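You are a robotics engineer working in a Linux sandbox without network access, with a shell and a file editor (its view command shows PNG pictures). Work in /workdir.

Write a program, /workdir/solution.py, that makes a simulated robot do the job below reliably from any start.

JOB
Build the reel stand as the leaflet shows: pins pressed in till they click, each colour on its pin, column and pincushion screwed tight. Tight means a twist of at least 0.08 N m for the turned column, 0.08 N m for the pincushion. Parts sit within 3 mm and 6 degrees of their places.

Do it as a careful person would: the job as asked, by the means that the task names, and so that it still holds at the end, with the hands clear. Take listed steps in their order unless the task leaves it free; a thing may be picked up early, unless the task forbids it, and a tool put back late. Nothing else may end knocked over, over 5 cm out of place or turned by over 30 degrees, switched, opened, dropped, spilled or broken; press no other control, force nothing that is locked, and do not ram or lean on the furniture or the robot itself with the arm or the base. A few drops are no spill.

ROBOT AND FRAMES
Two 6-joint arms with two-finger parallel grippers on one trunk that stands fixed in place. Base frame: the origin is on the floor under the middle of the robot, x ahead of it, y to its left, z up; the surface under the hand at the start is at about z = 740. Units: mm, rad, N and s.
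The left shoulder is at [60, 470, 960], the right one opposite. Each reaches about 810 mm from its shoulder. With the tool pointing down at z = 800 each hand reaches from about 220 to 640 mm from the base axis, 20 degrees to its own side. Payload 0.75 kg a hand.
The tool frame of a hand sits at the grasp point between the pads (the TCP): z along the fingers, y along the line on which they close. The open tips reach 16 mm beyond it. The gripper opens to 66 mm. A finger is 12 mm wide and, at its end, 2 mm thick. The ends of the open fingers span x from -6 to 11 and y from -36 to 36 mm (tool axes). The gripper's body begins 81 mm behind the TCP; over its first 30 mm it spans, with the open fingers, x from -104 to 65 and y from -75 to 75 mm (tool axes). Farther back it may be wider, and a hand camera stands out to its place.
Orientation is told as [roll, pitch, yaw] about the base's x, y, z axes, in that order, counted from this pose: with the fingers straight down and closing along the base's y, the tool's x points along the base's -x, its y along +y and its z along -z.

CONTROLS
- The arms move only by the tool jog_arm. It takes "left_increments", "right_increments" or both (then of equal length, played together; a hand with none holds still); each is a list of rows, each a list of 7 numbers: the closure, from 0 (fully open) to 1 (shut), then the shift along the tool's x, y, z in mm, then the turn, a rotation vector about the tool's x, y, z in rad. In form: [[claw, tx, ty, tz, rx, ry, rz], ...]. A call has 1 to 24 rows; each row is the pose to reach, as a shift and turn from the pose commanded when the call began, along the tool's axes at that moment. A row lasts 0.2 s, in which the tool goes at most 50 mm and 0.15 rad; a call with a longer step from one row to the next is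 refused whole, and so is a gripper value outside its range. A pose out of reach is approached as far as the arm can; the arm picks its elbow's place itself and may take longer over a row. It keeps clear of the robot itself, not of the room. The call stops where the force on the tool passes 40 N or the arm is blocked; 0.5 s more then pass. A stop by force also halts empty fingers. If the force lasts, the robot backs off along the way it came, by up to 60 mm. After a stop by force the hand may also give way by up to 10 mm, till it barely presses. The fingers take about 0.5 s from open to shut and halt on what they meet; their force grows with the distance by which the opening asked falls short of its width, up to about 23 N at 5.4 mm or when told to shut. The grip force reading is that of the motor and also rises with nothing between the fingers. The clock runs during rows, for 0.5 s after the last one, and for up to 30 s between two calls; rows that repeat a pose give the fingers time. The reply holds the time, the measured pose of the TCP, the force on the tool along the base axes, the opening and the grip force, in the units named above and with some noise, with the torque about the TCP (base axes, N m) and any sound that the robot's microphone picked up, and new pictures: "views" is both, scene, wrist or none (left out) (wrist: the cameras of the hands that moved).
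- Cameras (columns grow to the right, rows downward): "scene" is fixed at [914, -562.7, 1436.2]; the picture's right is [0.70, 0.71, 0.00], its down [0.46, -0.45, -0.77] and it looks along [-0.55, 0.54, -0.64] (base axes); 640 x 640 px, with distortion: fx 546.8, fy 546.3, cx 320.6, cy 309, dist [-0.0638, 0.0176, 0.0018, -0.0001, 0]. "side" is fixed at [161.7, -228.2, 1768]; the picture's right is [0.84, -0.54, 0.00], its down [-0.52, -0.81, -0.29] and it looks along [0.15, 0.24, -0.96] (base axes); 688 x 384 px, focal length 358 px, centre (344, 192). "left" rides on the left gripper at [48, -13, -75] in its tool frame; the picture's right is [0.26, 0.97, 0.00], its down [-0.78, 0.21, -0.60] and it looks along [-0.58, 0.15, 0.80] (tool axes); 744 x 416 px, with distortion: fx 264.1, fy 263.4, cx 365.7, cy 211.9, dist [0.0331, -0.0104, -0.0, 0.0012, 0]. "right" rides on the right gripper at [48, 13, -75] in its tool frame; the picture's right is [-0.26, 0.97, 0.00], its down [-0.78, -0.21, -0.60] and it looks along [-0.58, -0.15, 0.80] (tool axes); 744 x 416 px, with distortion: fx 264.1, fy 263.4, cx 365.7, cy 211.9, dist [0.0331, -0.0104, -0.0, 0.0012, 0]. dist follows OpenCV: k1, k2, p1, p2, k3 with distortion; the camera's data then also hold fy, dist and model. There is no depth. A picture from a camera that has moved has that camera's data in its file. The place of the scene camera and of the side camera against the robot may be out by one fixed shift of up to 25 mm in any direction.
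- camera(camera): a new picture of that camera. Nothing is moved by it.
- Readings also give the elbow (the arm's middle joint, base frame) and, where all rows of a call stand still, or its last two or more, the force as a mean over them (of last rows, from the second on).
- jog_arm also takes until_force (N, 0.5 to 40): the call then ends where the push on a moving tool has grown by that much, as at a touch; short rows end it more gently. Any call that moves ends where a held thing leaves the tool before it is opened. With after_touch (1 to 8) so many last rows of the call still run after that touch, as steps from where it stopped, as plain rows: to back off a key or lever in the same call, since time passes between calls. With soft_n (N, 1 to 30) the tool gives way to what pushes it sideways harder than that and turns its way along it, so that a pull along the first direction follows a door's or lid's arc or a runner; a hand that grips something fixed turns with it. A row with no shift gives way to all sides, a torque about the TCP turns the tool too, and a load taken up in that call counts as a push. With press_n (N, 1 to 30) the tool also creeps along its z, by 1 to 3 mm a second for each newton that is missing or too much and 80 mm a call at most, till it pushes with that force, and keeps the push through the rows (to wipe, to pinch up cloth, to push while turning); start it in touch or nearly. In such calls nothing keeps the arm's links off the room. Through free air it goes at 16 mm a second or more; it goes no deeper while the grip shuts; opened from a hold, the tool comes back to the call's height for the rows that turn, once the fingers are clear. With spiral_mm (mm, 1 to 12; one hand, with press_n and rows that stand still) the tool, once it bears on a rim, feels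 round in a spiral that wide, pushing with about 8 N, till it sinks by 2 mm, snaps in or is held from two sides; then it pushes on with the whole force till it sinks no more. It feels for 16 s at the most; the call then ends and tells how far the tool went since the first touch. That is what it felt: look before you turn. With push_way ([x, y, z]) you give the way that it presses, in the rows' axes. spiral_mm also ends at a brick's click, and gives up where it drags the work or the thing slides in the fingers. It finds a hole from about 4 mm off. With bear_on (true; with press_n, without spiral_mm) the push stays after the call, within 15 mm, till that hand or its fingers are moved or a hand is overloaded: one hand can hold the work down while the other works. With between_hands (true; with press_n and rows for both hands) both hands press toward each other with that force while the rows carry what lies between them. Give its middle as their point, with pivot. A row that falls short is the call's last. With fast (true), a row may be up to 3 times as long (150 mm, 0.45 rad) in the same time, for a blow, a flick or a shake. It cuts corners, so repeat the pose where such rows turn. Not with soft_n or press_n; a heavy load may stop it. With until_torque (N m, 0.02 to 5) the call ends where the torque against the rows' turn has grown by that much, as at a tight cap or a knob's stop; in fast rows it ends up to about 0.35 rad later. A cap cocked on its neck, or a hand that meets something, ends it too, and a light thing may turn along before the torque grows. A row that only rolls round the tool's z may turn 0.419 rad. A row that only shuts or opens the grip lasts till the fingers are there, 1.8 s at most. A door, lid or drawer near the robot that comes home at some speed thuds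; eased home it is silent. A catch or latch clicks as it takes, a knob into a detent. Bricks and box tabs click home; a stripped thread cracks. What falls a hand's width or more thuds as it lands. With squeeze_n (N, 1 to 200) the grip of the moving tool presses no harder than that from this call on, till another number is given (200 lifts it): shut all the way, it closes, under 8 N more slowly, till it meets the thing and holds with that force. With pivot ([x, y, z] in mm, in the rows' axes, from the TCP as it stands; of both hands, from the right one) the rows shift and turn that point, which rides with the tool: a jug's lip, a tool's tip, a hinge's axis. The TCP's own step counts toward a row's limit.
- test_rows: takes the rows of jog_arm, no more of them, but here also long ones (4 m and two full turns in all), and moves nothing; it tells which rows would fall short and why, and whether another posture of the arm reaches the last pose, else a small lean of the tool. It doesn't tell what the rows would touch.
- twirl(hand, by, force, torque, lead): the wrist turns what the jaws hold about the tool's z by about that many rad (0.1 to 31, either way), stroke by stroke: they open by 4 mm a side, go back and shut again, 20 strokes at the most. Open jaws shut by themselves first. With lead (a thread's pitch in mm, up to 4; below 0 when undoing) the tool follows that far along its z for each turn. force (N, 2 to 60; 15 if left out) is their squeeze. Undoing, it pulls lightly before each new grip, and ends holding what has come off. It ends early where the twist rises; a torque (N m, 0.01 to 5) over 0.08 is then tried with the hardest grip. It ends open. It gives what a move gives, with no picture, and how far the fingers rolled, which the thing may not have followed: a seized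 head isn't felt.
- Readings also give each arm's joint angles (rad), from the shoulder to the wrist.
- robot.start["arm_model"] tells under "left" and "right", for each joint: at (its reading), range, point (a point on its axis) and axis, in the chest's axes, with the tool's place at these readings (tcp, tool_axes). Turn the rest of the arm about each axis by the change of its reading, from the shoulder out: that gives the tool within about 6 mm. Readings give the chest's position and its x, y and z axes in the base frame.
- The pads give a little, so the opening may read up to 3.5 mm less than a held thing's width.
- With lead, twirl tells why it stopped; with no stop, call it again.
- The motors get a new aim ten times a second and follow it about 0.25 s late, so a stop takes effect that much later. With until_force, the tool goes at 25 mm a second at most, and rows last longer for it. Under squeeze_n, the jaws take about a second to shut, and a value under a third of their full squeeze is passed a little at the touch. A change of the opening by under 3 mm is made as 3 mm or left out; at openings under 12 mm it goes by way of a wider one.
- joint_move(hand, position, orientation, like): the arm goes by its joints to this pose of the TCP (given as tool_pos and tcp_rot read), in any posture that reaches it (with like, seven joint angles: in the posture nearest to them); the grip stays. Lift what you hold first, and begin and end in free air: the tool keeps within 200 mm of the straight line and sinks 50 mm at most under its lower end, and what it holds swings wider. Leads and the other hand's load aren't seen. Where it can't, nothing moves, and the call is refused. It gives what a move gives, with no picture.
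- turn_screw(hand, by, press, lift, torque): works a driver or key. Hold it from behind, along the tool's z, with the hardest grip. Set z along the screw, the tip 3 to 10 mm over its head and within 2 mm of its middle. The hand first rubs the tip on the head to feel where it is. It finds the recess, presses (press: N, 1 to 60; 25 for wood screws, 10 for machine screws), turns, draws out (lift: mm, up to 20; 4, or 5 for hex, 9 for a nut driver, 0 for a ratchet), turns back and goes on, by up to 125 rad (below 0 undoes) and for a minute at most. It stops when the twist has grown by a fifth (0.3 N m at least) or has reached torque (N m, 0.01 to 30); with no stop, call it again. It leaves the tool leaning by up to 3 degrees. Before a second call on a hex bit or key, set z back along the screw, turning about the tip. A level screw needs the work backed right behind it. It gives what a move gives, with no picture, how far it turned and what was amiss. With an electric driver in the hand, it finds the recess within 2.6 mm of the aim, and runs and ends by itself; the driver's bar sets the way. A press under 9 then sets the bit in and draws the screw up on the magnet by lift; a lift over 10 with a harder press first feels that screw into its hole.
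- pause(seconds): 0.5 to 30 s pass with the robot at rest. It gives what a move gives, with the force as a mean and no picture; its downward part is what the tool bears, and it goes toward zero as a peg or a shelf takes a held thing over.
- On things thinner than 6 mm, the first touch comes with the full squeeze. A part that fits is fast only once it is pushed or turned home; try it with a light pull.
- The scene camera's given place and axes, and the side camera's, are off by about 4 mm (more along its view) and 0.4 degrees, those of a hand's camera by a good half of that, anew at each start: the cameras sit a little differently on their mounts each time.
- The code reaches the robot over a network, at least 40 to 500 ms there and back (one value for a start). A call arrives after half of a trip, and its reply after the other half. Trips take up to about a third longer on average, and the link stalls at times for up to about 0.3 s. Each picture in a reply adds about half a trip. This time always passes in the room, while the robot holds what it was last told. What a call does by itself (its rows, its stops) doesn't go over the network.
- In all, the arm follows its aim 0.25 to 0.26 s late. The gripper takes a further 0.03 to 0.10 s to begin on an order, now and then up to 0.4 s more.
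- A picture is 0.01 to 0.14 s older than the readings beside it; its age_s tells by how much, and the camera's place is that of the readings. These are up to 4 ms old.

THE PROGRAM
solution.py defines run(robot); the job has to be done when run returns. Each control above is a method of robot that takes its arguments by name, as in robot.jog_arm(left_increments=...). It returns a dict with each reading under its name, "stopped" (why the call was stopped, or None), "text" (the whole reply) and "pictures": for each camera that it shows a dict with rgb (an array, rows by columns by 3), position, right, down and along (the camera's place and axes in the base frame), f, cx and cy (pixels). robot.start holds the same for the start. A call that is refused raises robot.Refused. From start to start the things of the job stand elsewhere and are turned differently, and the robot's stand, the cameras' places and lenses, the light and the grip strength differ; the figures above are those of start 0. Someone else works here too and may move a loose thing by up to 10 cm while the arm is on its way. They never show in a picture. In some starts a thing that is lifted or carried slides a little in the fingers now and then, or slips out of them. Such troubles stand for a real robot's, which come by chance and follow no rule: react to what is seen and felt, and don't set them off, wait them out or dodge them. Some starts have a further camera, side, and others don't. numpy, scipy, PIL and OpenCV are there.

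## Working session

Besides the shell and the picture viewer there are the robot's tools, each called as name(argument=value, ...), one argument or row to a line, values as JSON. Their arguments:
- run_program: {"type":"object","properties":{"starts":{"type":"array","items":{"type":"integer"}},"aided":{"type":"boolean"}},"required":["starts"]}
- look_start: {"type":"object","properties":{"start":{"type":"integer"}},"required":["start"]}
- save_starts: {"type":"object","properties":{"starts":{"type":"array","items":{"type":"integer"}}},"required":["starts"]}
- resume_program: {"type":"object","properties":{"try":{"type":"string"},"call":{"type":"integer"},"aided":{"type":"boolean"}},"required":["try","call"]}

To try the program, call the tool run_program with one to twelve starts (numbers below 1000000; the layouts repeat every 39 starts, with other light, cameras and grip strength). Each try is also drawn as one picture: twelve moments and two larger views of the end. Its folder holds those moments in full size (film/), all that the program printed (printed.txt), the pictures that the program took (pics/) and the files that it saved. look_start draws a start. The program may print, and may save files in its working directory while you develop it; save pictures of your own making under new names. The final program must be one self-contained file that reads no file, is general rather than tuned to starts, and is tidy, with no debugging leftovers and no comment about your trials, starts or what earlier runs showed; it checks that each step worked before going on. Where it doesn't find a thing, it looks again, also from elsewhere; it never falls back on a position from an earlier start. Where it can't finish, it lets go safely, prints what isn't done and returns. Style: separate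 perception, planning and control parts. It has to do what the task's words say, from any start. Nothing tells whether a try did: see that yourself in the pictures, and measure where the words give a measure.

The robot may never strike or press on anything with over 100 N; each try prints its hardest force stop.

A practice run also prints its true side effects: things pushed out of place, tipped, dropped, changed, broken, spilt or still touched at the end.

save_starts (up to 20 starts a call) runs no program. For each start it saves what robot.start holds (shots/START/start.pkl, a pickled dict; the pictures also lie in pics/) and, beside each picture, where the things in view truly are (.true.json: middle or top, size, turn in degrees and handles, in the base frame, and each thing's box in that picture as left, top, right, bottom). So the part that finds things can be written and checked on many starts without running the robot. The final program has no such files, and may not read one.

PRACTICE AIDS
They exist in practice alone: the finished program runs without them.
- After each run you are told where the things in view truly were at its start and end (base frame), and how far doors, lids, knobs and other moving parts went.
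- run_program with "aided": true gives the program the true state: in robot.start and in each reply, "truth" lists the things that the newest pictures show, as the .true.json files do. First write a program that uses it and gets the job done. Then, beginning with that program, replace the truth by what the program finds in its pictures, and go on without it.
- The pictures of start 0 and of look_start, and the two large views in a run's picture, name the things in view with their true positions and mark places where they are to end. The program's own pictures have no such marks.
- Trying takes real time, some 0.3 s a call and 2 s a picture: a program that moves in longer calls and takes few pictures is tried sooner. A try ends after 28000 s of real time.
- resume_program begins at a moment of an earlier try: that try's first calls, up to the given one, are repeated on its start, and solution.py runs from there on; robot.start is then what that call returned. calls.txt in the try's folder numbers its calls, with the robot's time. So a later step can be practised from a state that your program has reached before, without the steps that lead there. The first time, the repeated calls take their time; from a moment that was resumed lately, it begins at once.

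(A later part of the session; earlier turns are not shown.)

```bash
cd /workdir && cat src/c_perception.py
```

```text
# =================================================================================== PERCEPTION

OPPONENTS = np.array([[.25, .35, .2], [1., -1., 0], [.5, .5, -1.]], np.float32).T
PROFILE_STEP, PROFILE_HALF = .5, 10     # profiles across an edge: pixels a sample, samples a side
COLOUR_CAP = .33                        # colours farther apart than this are simply different


def hue(rgb):
    """Colour features that change little with the light."""
    logs = np.log(np.maximum(rgb, 0) + 10)
    return np.stack([logs[..., 0] - logs[..., 1], logs[..., 2] - logs[..., 1], .22 * logs[..., 1]], -1)


def tones(rgb):
    return rgb @ OPPONENTS


def colour_gap(a, b):
    return np.minimum(norm(a - b), COLOUR_CAP)


class Picture:
    """An undistorted picture with its camera's pose T; blind marks pixels that show nothing of use."""

    def __init__(self, shot):
        self.f, self.centre = shot['f'], np.array([shot['cx'], shot['cy']])
        self.size = np.array(shot['rgb'].shape[1::-1])
        ideal = np.array([[self.f, 0, shot['cx']], [0, self.f, shot['cy']], [0, 0, 1]])
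        lens = ideal.copy()
        lens[1, 1] = shot.get('fy', self.f)
        u, v = cv2.initUndistortRectifyMap(lens, np.array(shot.get('dist', np.zeros(5)), float), None, ideal,
                                           tuple(self.size), cv2.CV_32FC1)
        self.rgb = cv2.remap(shot['rgb'].astype(np.float32), u, v, cv2.INTER_CUBIC, borderMode=cv2.BORDER_REPLICATE)
        self.blind = (u < 2) | (v < 2) | (u > self.size[0] - 3) | (v > self.size[1] - 3)
        axes = Rotation.from_matrix(np.c_[shot['right'], shot['down'], shot['along']]).as_matrix()
        self.T, self.smooth = pose(axes, shot['position']), self.blurred(.7)

    @property
    def eye(self):
        return self.T[:3, 3]

    def pixels(self, local):
        return local[..., :2] / np.maximum(local[..., 2:], 2) * self.f + self.centre

    def project(self, points):
        return self.pixels(carry(inv(self.T), points))

    def rays(self, uv):
        return unit(np.concatenate([(uv - self.centre) / self.f, np.ones(uv.shape[:-1] + (1,))], -1)) @ self.T[:3, :3].T

    def shows(self, uv, border=3):
        inside = ((uv > border) & (uv < self.size - 1 - border)).all(-1)
        at = np.where(inside[..., None], uv, 0).round().astype(int)
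        return inside & ~self.blind[at[..., 1], at[..., 0]]

    def sample(self, uv, image=None):
        uv = uv.astype(np.float32)
        return cv2.remap(self.rgb if image is None else image, uv[..., 0], uv[..., 1], cv2.INTER_LINEAR,
                         borderMode=cv2.BORDER_REPLICATE)

    def grid(self, step, low=(0, 0), high=None):
        high = self.size if high is None else high
        return np.dstack(np.meshgrid(np.arange(low[0], high[0], step), np.arange(low[1], high[1], step)))

    def render(self, bodies, uv):
        """Depth, index of the body and colour that the models give at these pixels."""
        shape, rays = uv.shape[:-1], self.rays(uv.reshape(-1, 2))
        depth, who = np.full(len(rays), np.inf), np.full(len(rays), -1)
        colour = np.tile(np.array(COLOURS['room'], float), (len(rays), 1))
        for i, body in enumerate(bodies):
            R = body.T[:3, :3]
            eye = (self.eye - body.T[:3, 3]) @ R
            for solid in body.solids:
                to_centre = R @ (solid.centre - eye)
                beyond = to_centre @ to_centre - solid.radius ** 2
                k = np.flatnonzero(rays @ to_centre > (np.sqrt(beyond) if beyond > 0 else -np.inf))
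                if len(k):
                    far, normal, paint = solid.cast(eye, rays[k] @ R)
                    nearer = far < depth[k]
                    k, normal, paint = k[nearer], normal[nearer] @ R.T, paint[nearer]
                    bounce = rays[k, 2:] - 2 * (rays[k] * normal).sum(1)[:, None] * normal[:, 2:]
                    skyward = .5 + .5 * np.tanh(2.5 * bounce + .2)
                    mirrored = skyward * COLOURS['ceiling'] + (1 - skyward) * COLOURS['steel']
                    colour[k] = np.where(paint < 0, mirrored, paint * (.62 + .38 * np.maximum(normal[:, 2:], -.3)))
                    depth[k], who[k] = far[nearer], i
        return depth.reshape(shape), who.reshape(shape), colour.reshape(shape + (3,))

    def open_to(self, points, bodies):
        """Which of the points the picture shows with none of the bodies well in front of them."""
        uv = self.project(points)
        return self.shows(uv) & (self.render(bodies, uv)[0] > norm(points - self.eye) - 25)

    def balance(self, bodies):
        """Scales the colours so that the mat and the table come out as in the models."""
        uv = self.grid(9)
        depth, who, colour = self.render(bodies, uv)
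        place = self.eye + self.rays(uv) * np.minimum(depth, 1e4)[..., None]
        floor = (who == 0) & self.shows(uv) & (place[..., 0] < 140) & (np.abs(place[..., 1]) < 440)
        mat = floor & (place[..., 2] > -1)
        use = mat if mat.sum() > 60 else floor
        if use.sum() > 20:
            self.rgb *= np.median(colour[use] / np.maximum(self.sample(uv)[use], 1), axis=0).astype(np.float32)
            self.smooth = self.blurred(.7)

    def outline(self, points, margin):
        """The pixels within margin of the points' convex outline."""
        mask = np.zeros(self.blind.shape, np.uint8)
        cv2.fillConvexPoly(mask, cv2.convexHull(self.project(points).round().astype(np.int32)), 1)
        return cv2.dilate(mask, cv2.getStructuringElement(cv2.MORPH_ELLIPSE, (2 * margin + 1,) * 2)) > 0

    def hide(self, fingers, load=None):
        """Makes the picture blind to the fingers, but not to the top of a slim load between them."""
        hidden = np.any([self.outline(carry(fingers.T, hull.corners), 4) for hull in fingers.solids], axis=0)
        if load and load.slim:
            hidden &= ~self.outline(carry(load.T, load.skin[load.skin[:, 2] > load.height - 1]), 6)
        self.blind |= hidden

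    def blurred(self, sigma):
        return tones(cv2.GaussianBlur(self.rgb, (0, 0), sigma))


class Edges:
    """Points on the edges that the wanted bodies should show, each with the colour profile across it."""

    def __init__(self, picture, bodies, wanted=None, pitch=5):
        found = [(np.zeros((0, 3)), np.zeros((0, 3)), np.zeros(0, int))]
        for i, body in enumerate(bodies):
            local = inv(picture.T) @ body.T
            for solid in body.solids if wanted is None or body in wanted else []:
                centre = carry(local, solid.centre)
                if (np.abs(centre[:2]) - 1.8 * solid.radius < .55 * centre[2] * picture.size / picture.f).all():
                    points, tangents = solid.edges(inv(local)[:3, 3], pitch / picture.f)
                    found.append((carry(local, points), tangents @ local[:3, :3].T, np.full(len(points), i)))
        points, tangents, who = (np.concatenate(column) for column in zip(*found))
        uv = picture.pixels(points)
        across = unit(tangents[:, :2] * points[:, 2:] - points[:, :2] * tangents[:, 2:])[:, ::-1] * [1, -1]
        k = np.flatnonzero((points[:, 2] > 15) & picture.shows(uv, 6))
        depth, _, colour = picture.render(bodies, uv[k, None] + across[k, None] * np.array([[-.2], [.2]]))
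        far = norm(points[k])
        k = k[(np.abs(depth.min(1) - far) < .012 * far + 1) & (norm(tones(colour[:, 0] - colour[:, 1])) > 10)]
        self.points, self.who, self.uv, self.across = points[k], who[k], uv[k], across[k]
        at = (np.arange(2 * PROFILE_HALF) - PROFILE_HALF + .5) * PROFILE_STEP
        between = (at[1:] + at[:-1]) / 2
        blur = np.exp(-.5 * ((between[:, None] - between) / 1.3) ** 2) * PROFILE_STEP / (1.3 * np.sqrt(2 * np.pi))
        colour = picture.render(bodies, self.uv[:, None] + self.across[:, None] * at[:, None])[2]
        self.profile = blur @ np.diff(tones(colour), axis=1)
        self.window = np.exp(-.5 * (between / 2.2) ** 2)

    def search(self, picture, reach):
        """Finds the places across each edge, within reach pixels, that look like its profile."""
        n = int(reach / PROFILE_STEP)
        at = (np.arange(2 * (PROFILE_HALF + n)) - PROFILE_HALF - n + .5) * PROFILE_STEP
        line, along = self.uv[:, None] + self.across[:, None] * at[:, None], self.across[:, None, ::-1] * [-1, 1]
        seen = np.diff(sum(picture.sample(line + k * along, picture.smooth) for k in (-1.3, 0, 1.3)) / 3, axis=1)
        slide = np.lib.stride_tricks.sliding_window_view
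        weighted = (self.profile * self.window[:, None]).astype(np.float32)
        cross = np.einsum('ndci,nic->nd', slide(seen, len(self.window), axis=1), weighted)
        expected = (weighted * self.profile).sum((1, 2))[:, None]
        present = slide((seen ** 2).sum(2), len(self.window), axis=1) @ self.window
        score = cross / np.sqrt(expected * (present + .02 * expected + 3) + 1e-9)
        score *= np.minimum(1, (6 * expected / np.maximum(present, 1e-6)) ** .25)
        a, b, c = score[:, :-2], score[:, 1:-1], score[:, 2:]
        peak = (b > a) & (b >= c) & (b > .45)
        fine = np.where(peak, .5 * (a - c) / np.minimum(a - 2 * b + c, -1e-6), 0)
        self.peak_at, self.peak = (np.arange(1 - n, n) + fine) * PROFILE_STEP, np.where(peak, (b - .45) / .55, 0)
        self.trust = np.clip(np.sqrt(expected[:, 0]) / 7, .15, 1)

    def match(self, offsets, width):
        """For each edge the best place near its offset, and how good it is."""
        merit = self.peak * np.exp(-.5 * ((self.peak_at - offsets[:, None]) / width) ** 2)
        return self.peak_at[np.arange(len(merit)), merit.argmax(1)], merit.max(1)

    def jacobian(self, picture, origin):
        """How far each edge moves across itself for a twist about origin."""
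        depth = self.points[:, 2:]
        rate = np.c_[self.across, -(self.across * self.points[:, :2]).sum(1) / depth[:, 0]] * picture.f / depth
        rate = rate @ picture.T[:3, :3].T
        return np.c_[rate, np.cross(carry(picture.T, self.points) - origin, rate)]


Fit = namedtuple('Fit', 'quality camera_cov covs counts qualities')


def fit(picture, bodies, camera_cov=None, free=None, riders=(), wanted=None, reaches=(8, 4, 2.5), holders=None):
    """Moves the camera and the free bodies (a dict of covariances) till the models' edges lie on the
    picture's. The riders move with the camera, and the bodies in the dict holders with their holders."""
    free, holders = free or {}, holders or {}
    covs = [np.eye(6) * 1e-12 if camera_cov is None else camera_cov] + list(free.values())
    blocks = [slice(6 * i, 6 * i + 6) for i in range(len(covs))]
    prior, moved = np.zeros((6 * len(covs),) * 2), np.zeros(6 * len(covs))
    for block, cov in zip(blocks, covs):
        prior[block, block] = np.linalg.inv(cov)
    groups = [[leader] + [body for body in bodies if leader in (holders.get(body), holders.get(holders.get(body)))]
              for leader in free]
    for reach in reaches:
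        edges = Edges(picture, bodies, wanted)
        if not len(edges.uv):
            return Fit(0., covs[0], free, dict.fromkeys(bodies, 0), dict.fromkeys(bodies, 0.))
        edges.search(picture, reach)
        of = {body: edges.who == i for i, body in enumerate(bodies)}
        standing = ~np.isin(edges.who, [bodies.index(body) for body in riders])
        J = np.hstack([-edges.jacobian(picture, picture.eye) * standing[:, None]] +
                      [edges.jacobian(picture, group[0].T[:3, 3]) * sum(of[body] for body in group)[:, None]
                       for group in groups])
        step = np.zeros(len(moved))
        for width in np.geomspace(reach, max(.9, reach / 5), 8):
            offsets, merit = edges.match(J @ step, width)
            weight = merit * edges.trust / max(1, width / 1.5) ** 2
            information = J.T @ (J * weight[:, None]) + prior
            step = np.linalg.solve(information, J.T @ (weight * offsets) - prior @ moved)
        moved += step
        for block, group in zip(blocks[1:], groups):
            motion = nudge(group[0].T, step[block]) @ inv(group[0].T)
            for body in group:
                body.T = motion @ body.T
        before, picture.T = picture.T, nudge(picture.T, step[:6])
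        for body in riders:
            body.T = picture.T @ inv(before) @ body.T
    good = np.clip((edges.match(J @ step, 1.2)[1] - .1) / .4, 0, 1) * edges.trust
    cov, counts = np.linalg.inv(information), {body: edges.trust[k].sum() for body, k in of.items()}
    return Fit(good.sum() / edges.trust.sum(), cov[:6, :6], {body: cov[b, b] for b, body in zip(blocks[1:], free)},
               counts, {body: good[k].sum() / max(counts[body], 1e-9) for body, k in of.items()})


def likely_camera_poses(picture, bodies, span, count=3):
    """Turns the camera about itself by up to span radians; gives the poses where the edges agree best."""
    edges = Edges(picture, bodies, pitch=9)
    jump = edges.profile.sum(1)
    k = norm(jump) > 15
    if k.sum() < 10:
        return [picture.T]
    points, across, jump, image = edges.points[k], edges.across[k], unit(jump[k]), picture.blurred(2.8)
    angles, turns, scores = np.arange(-span, span + 1e-6, 4 / picture.f), [], []
    for roll in np.linspace(-.6 * span, .6 * span, 9):
        R = Rotation.from_rotvec([(a, b, roll) for a in angles for b in angles]).as_matrix()
        uv = picture.pixels(points @ R.transpose(0, 2, 1))
        seen = picture.sample(uv + 3 * across, image) - picture.sample(uv - 3 * across, image)
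        agree = np.maximum((seen * jump).sum(2), 0) ** 2 / ((seen ** 2).sum(2) + 60)
        scores.append((agree * picture.shows(uv)).mean(1))
        turns.append(R)
    turns, scores, poses = np.concatenate(turns), np.concatenate(scores), []
    for _ in range(count):
        best = turns[scores.argmax()]
        poses.append(picture.T @ pose(best.T))
        scores[norm(turns[:, 2] - best[2]) < 12 / picture.f] = 0
    return poses


def orient(picture, bodies, camera_cov, span):
    """Finds a roughly known camera's pose from the bodies in its picture."""
    results = []
    for T in likely_camera_poses(picture, bodies, span):
        picture.T = T
        results.append((fit(picture, bodies, camera_cov, reaches=(14, 8, 4)).quality, picture.T))
    quality, picture.T = max(results, key=lambda result: result[0])
    return quality


def blueness(picture, points):
    """How blue the picture is at these points, and where it is bright enough to tell."""
    uv = picture.project(points)
    rgb = picture.sample(uv, cv2.GaussianBlur(picture.rgb, (0, 0), 1))
    usable = picture.shows(uv) & (rgb.max(-1) > .45 * np.percentile(picture.rgb.max(2), 80))
    return np.log((rgb[..., 2] + 10) / (rgb[..., 0] + 10)), usable


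def plane(xs, ys, z):
    return np.stack(np.broadcast_arrays(xs[:, None], ys, z), -1).astype(float)


def best_placing(votes, points, pattern, size):
    """The pose on the plane of points at which pattern(x, y) agrees best with the votes."""
    cell, results = points[1, 0, 0] - points[0, 0, 0], []
< truncated lines 274-366 >
...elf):
        return nudge(pose(), self.x[9:15] + self.x[15:])

    def tool(self, q):
        return self.shoulder @ forward(q + self.x[:6])[0] @ self.tool_twist

    def joints(self, T):
        return inverse(inv(self.shoulder) @ T @ inv(self.tool_twist)) - self.x[:6]

    def jacobian(self, q, point):
        """The twist about point for each joint's turn."""
        _, axes, points = forward(q + self.x[:6])
        axes = axes @ self.shoulder[:3, :3].T
        return np.c_[np.cross(axes, point - carry(self.shoulder, points)), axes].T

    def _camera(self, q):
        tool = self.tool(q)
        camera, R = tool @ self.mount, tool[:3, :3]
        by_tool = np.block([[R, skew(tool[:3, 3] - camera[:3, 3]) @ R], [np.zeros((3, 3)), R]])
        return camera, np.hstack([self.jacobian(q, camera[:3, 3]), np.eye(6, 3), by_tool, by_tool])

    def predict(self, q):
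        """The camera's pose and its covariance."""
        kept = np.ones(21)
        kept[15:] = 0 if self.last is None else .9 * np.exp(-norm(q - self.last) / .6)
        self.x, self.last = self.x * kept, q
        self.cov = self.cov * np.outer(kept, kept) + np.diag(np.r_[self.LASTING ** 2 * 1e-5,
                                                                   self.LOCAL ** 2 * (1 - kept[15:] ** 2)])
        camera, H = self._camera(q)
        return camera, H @ self.cov @ H.T

    def correct(self, q, camera, camera_cov):
        """Takes in the camera's pose as fitted under the predicted covariance."""
        start = self.x
        for _ in range(3):
            expected, H = self._camera(q)
            S = H @ self.cov @ H.T
            gain = np.linalg.solve(S, H @ self.cov).T
            self.x = start + gain @ (twist_between(expected, camera) + H @ (self.x - start))
        self.cov = self.cov - .95 * gain @ (S - camera_cov) @ gain.T


def likeness(picture, others, part, slack=0.):
    """How much better the picture is explained with the part than without: in pixels, and as a share
    of the most that could be expected. The part may first slide by up to slack mm to where that is
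    most. None where it is mostly out of sight."""
    uv, scale = picture.project(carry(part.T, part.skin)), norm(part.middle - picture.eye) / picture.f
    if picture.shows(uv).mean() < .35:
        return None
    step = max(1., np.ptp(uv, axis=0).max() / 40)
    n, rim = int(slack / scale / step), 5
    uv = picture.grid(step, uv.min(0) - (n + rim) * step, uv.max(0) + (n + rim + 1) * step)
    (_, who, with_part), (_, behind, without) = picture.render(others + [part], uv), picture.render(others, uv)
    shown, seen, without = picture.shows(uv), hue(picture.sample(uv)), hue(without)
    covered, middle = np.uint8(who == len(others)), np.pad(np.ones(np.subtract(who.shape, 2 * n), bool), n)
    inside = np.nonzero(covered & middle)
    around = np.nonzero((cv2.dilate(covered, np.ones((9, 9))) > cv2.dilate(covered, np.ones((5, 5)))) & middle)
    if shown[inside].sum() < 12:
        return None
    offsets = np.unique(np.linspace(-n, n, 13).round().astype(int))
    slides, with_part = np.array(list(itertools.product(offsets, offsets))), hue(with_part[inside])
    k = inside[0] + slides[:, 1:], inside[1] + slides[:, :1]
    unexplained = np.where(behind < 0, COLOUR_CAP / 2, colour_gap(seen, without))
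    gains = ((unexplained[k] - colour_gap(seen[k], with_part)) * shown[k]).sum(1)
    best = gains.argmax()
    ray = picture.rays(picture.project(part.middle) + slides[best] * step)
    if n and ray[2] < -.3:
        part.T = shift(*(picture.eye + ray * (part.middle - picture.eye)[2] / ray[2] - part.middle)) @ part.T
    most = (np.maximum(colour_gap(without[k][best], with_part), .08) * shown[k][best]).sum()
    k = around[0] + slides[best, 1], around[1] + slides[best, 0]
    spilt = (colour_gap(seen[k], np.median(with_part, axis=0)) < unexplained[k] - .05) & shown[k]
    alone = np.clip(1.6 - 2.2 * spilt.sum() / max(shown[k].sum(), 1), 0, 1)
    return alone * gains[best] * step ** 2 / COLOUR_CAP, alone * gains[best] / max(most, 1.)


def colour_spots(part, pictures, others, count):
    """The places on the table that have most of the part's main colour and are not explained otherwise."""
    points = plane(np.arange(-270, 260, 2), np.arange(-600, 600, 2), min(.6 * part.height, 2 * part.radius) - 3)
    lathe = part.solids[0]
    areas = norm(lathe.steps) * (lathe.profile[:-1, 0] + lathe.profile[1:, 0]) * (1.2 + lathe.normals[:, 1])
    paint = max(map(tuple, lathe.colours), key=lambda c: areas[(lathe.colours == c).all(1)].sum())
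    paint, radius = (COLOURS['ceiling'], 6.5) if paint[0] < 0 else (np.multiply(paint, .9), max(part.radius, 5))
    reach = np.hypot(*np.mgrid[-45:46, -45:46]) * 2
    disc, ring = (np.float32(k / k.sum()) for k in (reach < .85 * radius, np.abs(reach - 1.3 * radius - 16) < 5))
    total, weights = 0, .1
    for picture in pictures:
        seen, (depth, behind, known) = hue(picture.rgb[::2, ::2]), picture.render(others, picture.grid(2))
        unexplained = np.where(behind < 0, COLOUR_CAP / 2, colour_gap(seen, hue(known)))
        gain = np.maximum(unexplained - colour_gap(seen, hue(np.array(paint))), 0) / COLOUR_CAP
        uv, far = picture.project(points), norm(points - picture.eye)
        shown = np.float32(picture.shows(uv) & (picture.sample(uv).max(2) > 45) &
                           (picture.sample(uv / 2, np.float32(np.minimum(depth, 1e4))) > far - 15))
        gain = picture.sample(uv / 2, np.float32(gain)) * shown
        weight = cv2.filter2D(shown, -1, disc) ** 2 * picture.f / far
        total += weight * (cv2.filter2D(gain, -1, disc) - 2 * cv2.filter2D(gain, -1, ring))
        weights += weight
    score, spots = total / weights, []
    while len(spots) < count and score.max() > .04:
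        spots.append(points.reshape(-1, 3)[score.argmax()] * (1, 1, 0))
        score[norm((points - spots[-1])[..., :2]) < radius + 15] = 0
    return spots


def resting_poses(part, spot):
    """The ways in which the part could rest with its middle over spot, as (pose, covariance)."""
    floor, half = float(floor_at(spot)), UP * part.height / 2
    edges = [(spot[0] - MAT_X[0], (-1, 0, 0)), (MAT_X[1] - spot[0], (1, 0, 0)),
             (spot[1] - MAT_Y[0], (0, -1, 0)), (MAT_Y[1] - spot[1], (0, 1, 0))]
    inside, outward = min(edges)
    near_edge = abs(inside) < part.radius + 10
    stands = [(EYE, level, spread((5, 5, .3), (.004, .004, .3))) for level in
              ((0., -MAT_THICKNESS) if near_edge else (floor,))]
    if near_edge:
        lean = np.arctan(1.3 * MAT_THICKNESS / (2 * part.radius))
        stands.append((rot(np.cross(UP, outward) * lean), part.radius * np.sin(lean) - MAT_THICKNESS,
                       spread((5, 5, 1.5), (.1, .1, .3), pivot=half)))
    for R, level, cov in stands:
        for yaw in np.arange(12) * np.pi / 6 if part.keyed else (0,):
            yield pose(R, spot * (1, 1, 0) - R @ half * (1, 1, 0) + UP * level) @ spin(yaw), cov
    if part.height > 1.2 * part.radius:
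        for yaw in np.arange(0, np.pi if part.two_way else 2 * np.pi, np.pi / 8):
            R = rot(UP * yaw) @ rot((0, np.pi / 2, 0))
            cov = spread((5, 5, 2 if near_edge else .5), (.01, .15 if near_edge else .05, .25), rot(UP * yaw), R @ half)
            yield pose(R, spot * (1, 1, 0) - R @ half + UP * (floor + part.radius)), cov


def misfit(part):
    """How far the part is from resting on the mat or the table, in mm."""
    skin = carry(part.T, part.skin)
    sunk, afloat = (floor_at(skin, -2) - skin[:, 2]).max(), (skin[:, 2] - floor_at(skin, 2)).min()
    overhanging = part.T[2, 2] > .998 and part.T[2, 3] > floor_at(part.middle, 2) + 3
    return max(sunk, afloat, 6. * overhanging)


def settle(part, picture, others, spot):
    """The resting pose near spot that explains the picture best, as (share, pose, covariance)."""
    near = [body for body in others if not isinstance(body, Part) or norm(body.middle - spot) < 160]
    ranked, results = [], []
    for part.T, cov in resting_poses(part, spot):
        seen = likeness(picture, near, part, 14)
        if seen:
            ranked.append((seen[0] + 1e6 * (part.T[2, 2] > .7 and not part.keyed), part.T, cov))
    for _, part.T, cov in sorted(ranked, key=lambda entry: -entry[0])[:6]:
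        result = fit(picture, near + [part], free={part: cov}, wanted=[part], reaches=(5, 3))
        seen = likeness(picture, near, part)
        if seen:
            quality = result.qualities[part]
            merit = seen[0] * (.3 + quality) * (1 if misfit(part) < 3 else .7)
            results.append((merit, (seen[1] + quality) / 2, part.T, cov))
    return max(results, key=lambda result: result[0])[1:] if results else (0., None, None)


def brass_share(picture, pin, others):
    """How much of a pin's length in sight looks like brass, which mirrors anything but blue; else None."""
    points = carry(pin.T, np.outer(np.linspace(.3, .95, 14) * pin.height, UP))
    shown = picture.open_to(points, others)
    return (hue(picture.sample(picture.project(points)[None])[0])[shown, 1] < -.35).mean() if shown.sum() > 3 else None


def support(picture, part, others):
    """How well the picture's colours bear a part out at its pose, up to 1; None if it is out of sight."""
    if part.slim:
        share = brass_share(picture, part, others)
        return share and .8 * share
    T = part.T
    seen = picture.open_to(carry(T, part.skin[::5]), others).mean() > .6 and likeness(picture, others, part, 7)
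    part.T = T
    return np.clip(seen[1], -.3, .8) if seen else None


def agreement(part, pictures, others):
    """How well the pictures that show its place bear the part out there, as a mean share."""
    total, weights = 0., .3
    for picture in pictures:
        share, weight = support(picture, part, others), np.sqrt(picture.f / norm(part.middle - picture.eye))
        if share is not None:
            total, weights = total + weight * share, weights + weight
    return total / weights


def search(part, pictures, others, count=5):
    """Looks for a loose part anywhere in the pictures; gives (share, pose, covariance) of the best place."""
    best = (0., None, None)
    for spot in colour_spots(part, pictures, others, count):
        around = spot + np.array([(a, b, c) for a in (-1, 1) for b in (-1, 1) for c in (0, 1)]) * part.radius
        clearest = max(pictures, key=lambda p: p.open_to(around, others).mean() ** 3 * p.f / norm(spot - p.eye))
        share, part.T, cov = settle(part, clearest, others, spot)
        if part.T is not None:
            best = max(best, ((share + agreement(part, pictures, others)) / 2, part.T, cov), key=lambda r: r[0])
        if best[0] > .6:
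            break
    return best


def track_load(picture, bodies, load, tool, swayed):
    """Moves a held part to where the picture shows it, if that is clearly elsewhere: it may have slid
    down in the fingers or, once it has touched something, swayed between the pads. Gives the fit."""
    pad, across, start = carry(tool, PAD), tool[:3, 1], load.T
    down = unit(across * across[2] - UP)
    axes = np.c_[np.cross(across, down), across, down]

    def trial(slide, angle, play, sway):
        load.T = shift(*pad + slide * down) @ pose(rot(across * angle)) @ shift(*-pad) @ start
        cov = spread((.1, .1, play), (.003, sway, .003), axes, pad - load.T[:3, 3])
        result = fit(picture, bodies, free={load: cov}, wanted=[load], reaches=(4, 2.5) if play > 1 else (2.5,))
        return result.qualities[load], result.counts[load], load.T

    quality, count, _ = trial(0, 0, .3, .003)
    slides = np.arange(-3, load.height - load.grip_height + 12, 3)
    trials = [trial(slide, 0, 1.5, .003) for slide in slides]
    if swayed:
        trials += [trial(slide, angle, 1.5, .04) for slide in (-3, 0) for angle in (-.24, -.16, -.08, 0, .08, .16, .24)]
    best = max(trials, key=lambda result: result[0] * min(1, result[1] / (.6 * count + 1)))
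    load.T = best[2] if best[0] > quality + GAIN else start
    return quality, best


GAIN = .12


class Scene:
    """All that is known of the things on the table. holders tells what each built-in part sits on."""
    BASE_PLAY = spread((.7, .7, .05), (.0005, .0005, .006))
    TIER_PLAY = spread((.25, .25, .1), (.002, .002, .02))

    def __init__(self):
        self.board, self.base, self.easel = make_board(), make_base(), make_easel()
        self.pins = [make_pin(f'pin {k + 1}') for k in range(len(HOLDERS))]
        self.reels = {colour: make_reel(colour) for colour in (*LARGE_REELS, *SMALL_REELS)}
        self.column, self.tier, self.thimble, self.cushion = make_column(), make_tier(), make_thimble(), make_cushion()
        self.parts = [*self.pins, self.tier, self.cushion, self.column, *self.reels.values(), self.thimble]
        self.holders = {}

    def known(self, *but):
        bodies = [self.board, self.base, self.easel, *self.parts]
        return [body for body in bodies if body.T is not None and body not in but]

    @property
    def tier_turn(self):
        """How far the tier is turned from the base."""
        local = inv(self.base.T) @ self.tier.T
        return np.arctan2(local[1, 0], local[0, 0])

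    def turn_tier(self, angle):
        """Notes that the tier, with all that it carries, sits on the column at this turn."""
        motion = self.base.T @ shift(z=TIER_SEAT) @ spin(angle) @ inv(self.tier.T)
        for body in [self.tier] + [part for part, holder in self.holders.items() if holder is self.tier]:
            body.T = motion @ body.T

    def see(self, arm, free=None):
        """Takes in the hand's newest picture: corrects the arm's calibration, the stand and the free
        parts (a dict of covariances). Gives the picture and the fit."""
        picture, calibration = Picture(arm.reply['pictures'][arm.name]), arm.calibration
        picture.T, cov = calibration.predict(arm.q)
        riders = [make_fingers(arm.opening + (1.2 if arm.claw == 1 else 0), arm.tool)]
        if arm.load:
            arm.load.T = arm.tool @ arm.in_hand
            riders.append(arm.load)
        picture.hide(*riders)
        free = {self.base: self.BASE_PLAY, **(free or {})}
        if self.tier in self.holders:
            self.turn_tier(self.tier_turn)
            free.setdefault(self.tier, self.TIER_PLAY)
        landmarks = [self.board, *free, *(part for part in self.holders if part not in (self.thimble, self.cushion))]
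        doubt = np.sqrt(np.trace(cov[3:, 3:]))
        if doubt > .035:
            orient(picture, [self.board, self.base], cov, min(2 * doubt, .2))
        picture.balance(self.known())
        result = fit(picture, self.known() + riders[:1], cov, free, riders, landmarks, holders=self.holders)
        if result.quality > .3:
            calibration.correct(arm.q, picture.T, result.camera_cov)
        for body in free:
            body.cov = result.covs[body]
        picture.fingers = riders[0]
        return picture, result
```

```bash
cd /workdir && sed -n 270,372p src/c_perception.py
```

```text
def best_placing(votes, points, pattern, size):
    """The pose on the plane of points at which pattern(x, y) agrees best with the votes."""
    cell, results = points[1, 0, 0] - points[0, 0, 0], []
    window = plane(*(np.arange(-(half // cell), half // cell + 1) * cell for half in size), 0)
    for yaw in np.arange(-.26, .261, .02):
        x, y, _ = np.moveaxis(carry(spin(-yaw), window), -1, 0)
        score = cv2.filter2D(np.float32(votes), -1, pattern(x, y), borderType=cv2.BORDER_CONSTANT)
        results.append((score.max(), shift(*points.reshape(-1, 3)[score.argmax()]) @ spin(yaw)))
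    return max(results, key=lambda result: result[0])[1]


def find_mat(picture):
    """The board frame in the robot's base frame, roughly, from the outline of the blue mat."""
    def mat(x, y):
        outside = np.maximum(np.maximum(MAT_X[0] - x, x - MAT_X[1]), np.abs(y) - MAT_Y[1])
        return np.where((outside < 0) & (np.maximum(np.abs(x), np.abs(y)) > 70), 1., -1. * (outside < 35))

    points = plane(np.arange(0, 1000, 5), np.arange(-900, 900, 5), TABLE_TOP + MAT_THICKNESS)
    blue, usable = blueness(picture, points)
    votes = np.clip((blue - np.percentile(blue[usable], (10, 95)).mean()) / .15, -1, 1) * usable
    return best_placing(votes, points, mat, (280, 460))


def find_easel(pictures):
    """The easel's pose, from where the leaflet's white margin meets the table."""
    def foot(x, y):
        return np.sign(x) * (np.abs(x) < 14) * np.where(np.abs(y) < EASEL_HALF_WIDTH, 1., -1. * (x > 0))

    points, votes = plane(np.arange(MAT_X[1] + 6, 400, 3), np.arange(-500, 500, 3), -MAT_THICKNESS), 0
    for picture in pictures:
        blue, usable = blueness(picture, points)
        votes = votes + np.clip((blue + .1) / .12, -1, 1) * usable
    return shift(z=MAT_THICKNESS) @ best_placing(votes, points, foot, (75, EASEL_HALF_WIDTH + 30))


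def find_board(picture, bodies):
    """The board frame in the robot's base frame and how well the bodies fit. Puts the fixed camera's
    picture into the board frame."""
    given = picture.T
    picture.T = inv(find_mat(picture)) @ given
    orient(picture, bodies, spread(15, .02), .03)
    picture.balance(bodies)
    quality = fit(picture, bodies, spread(5, .01)).quality
    T = given @ inv(picture.T)
    return shift(*T[:2, 3], TABLE_TOP + MAT_THICKNESS) @ spin(np.arctan2(T[1, 0], T[0, 0])), quality


def measure_mount(picture, mount, opening):
    """The hand camera's pose in the frame of the fingers, from the fingers' outlines."""
    grey, share = cv2.GaussianBlur(picture.rgb.mean(2), (0, 0), .7), np.linspace(0, 1, 16)[:, None]
    lines = np.array([(a + share * (b - a) + (0, opening / 2, 0)) * (1, side, 1)
                      for side in (1, -1) for a, b in FINGER_LINES])
    cores = np.repeat([(4, side * (opening / 2 + 2), -10) for side in (1, -1)], 3, axis=0)
    prior, twist = np.linalg.inv(spread(2.2, .002)), np.zeros(6)

    def project(twist, points):
        return picture.pixels(carry(inv(nudge(mount, twist)), points))

    for reach in (22, 14, 8, 5, 3, 2, 2):
        uv = project(twist, lines)
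        outward = unit(uv[:, -1] - uv[:, 0])[:, ::-1] * [1, -1]
        outward *= np.sign(((uv.mean(1) - project(twist, cores)) * outward).sum(1))[:, None]
        outward, uv, at = np.repeat(outward, len(share), 0), uv.reshape(-1, 2), np.arange(-reach - 2, reach + 2.1, .5)
        seen = picture.sample(uv[:, None] + outward[:, None] * at[:, None], grey)
        rise = seen[:, 4:-2] - seen[:, 2:-4]
        score = rise * (seen[:, :-6] < .55 * seen[:, 6:]) * (seen[:, :-6] < .45 * np.percentile(grey, 85))
        i, j = np.arange(len(uv)), np.clip(score.argmax(1), 1, rise.shape[1] - 2)
        a, b, c = rise[i, j - 1], rise[i, j], rise[i, j + 1]
        offset = at[3:-3][j] + .5 * np.clip(.5 * (a - c) / np.minimum(a - 2 * b + c, -1e-6), -1, 1)
        weight = (score[i, j] > 4) * picture.shows(uv, 5) / (1 + (3 * offset / reach) ** 2) ** 2
        weight *= np.repeat([1, 1, .3] * 2, len(share))
        J = np.array([((project(twist + 1e-4 * e, lines).reshape(-1, 2) - uv) * outward).sum(1) * 1e4
                      for e in np.eye(6)]).T
        twist = twist + np.linalg.solve(J.T @ (J * weight[:, None]) + prior, J.T @ (weight * offset) - prior @ twist)
    return nudge(mount, twist), weight.sum() / (4.6 * len(share))


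class Calibration:
    """Where an arm's fingers truly are for its joint readings, learnt from its camera's pictures.

    A Kalman filter holds the joints' offsets (6), the shoulder's shift (3), a lasting twist of the
    tool (6) and a twist that holds only near the latest posture (6).
    """
    LASTING = np.r_[[.02] * 3, [.06] * 3, 15, 15, 3, [1] * 3, [.002] * 3]
    LOCAL = np.r_[[.7] * 3, [.004] * 3]

    def __init__(self, shoulder, side):
        self.nominal_shoulder, self.mount, self.last = shoulder, camera_mount(side), None
        self.x, self.cov = np.zeros(21), np.diag(np.r_[self.LASTING, self.LOCAL] ** 2)

    @property
    def shoulder(self):
        return shift(*self.x[6:9]) @ self.nominal_shoulder

    @property
    def tool_twist(self):
        return nudge(pose(), self.x[9:15] + self.x[15:])

    def tool(self, q):
        return self.shoulder @ forward(q + self.x[:6])[0] @ self.tool_twist

    def joints(self, T):
```

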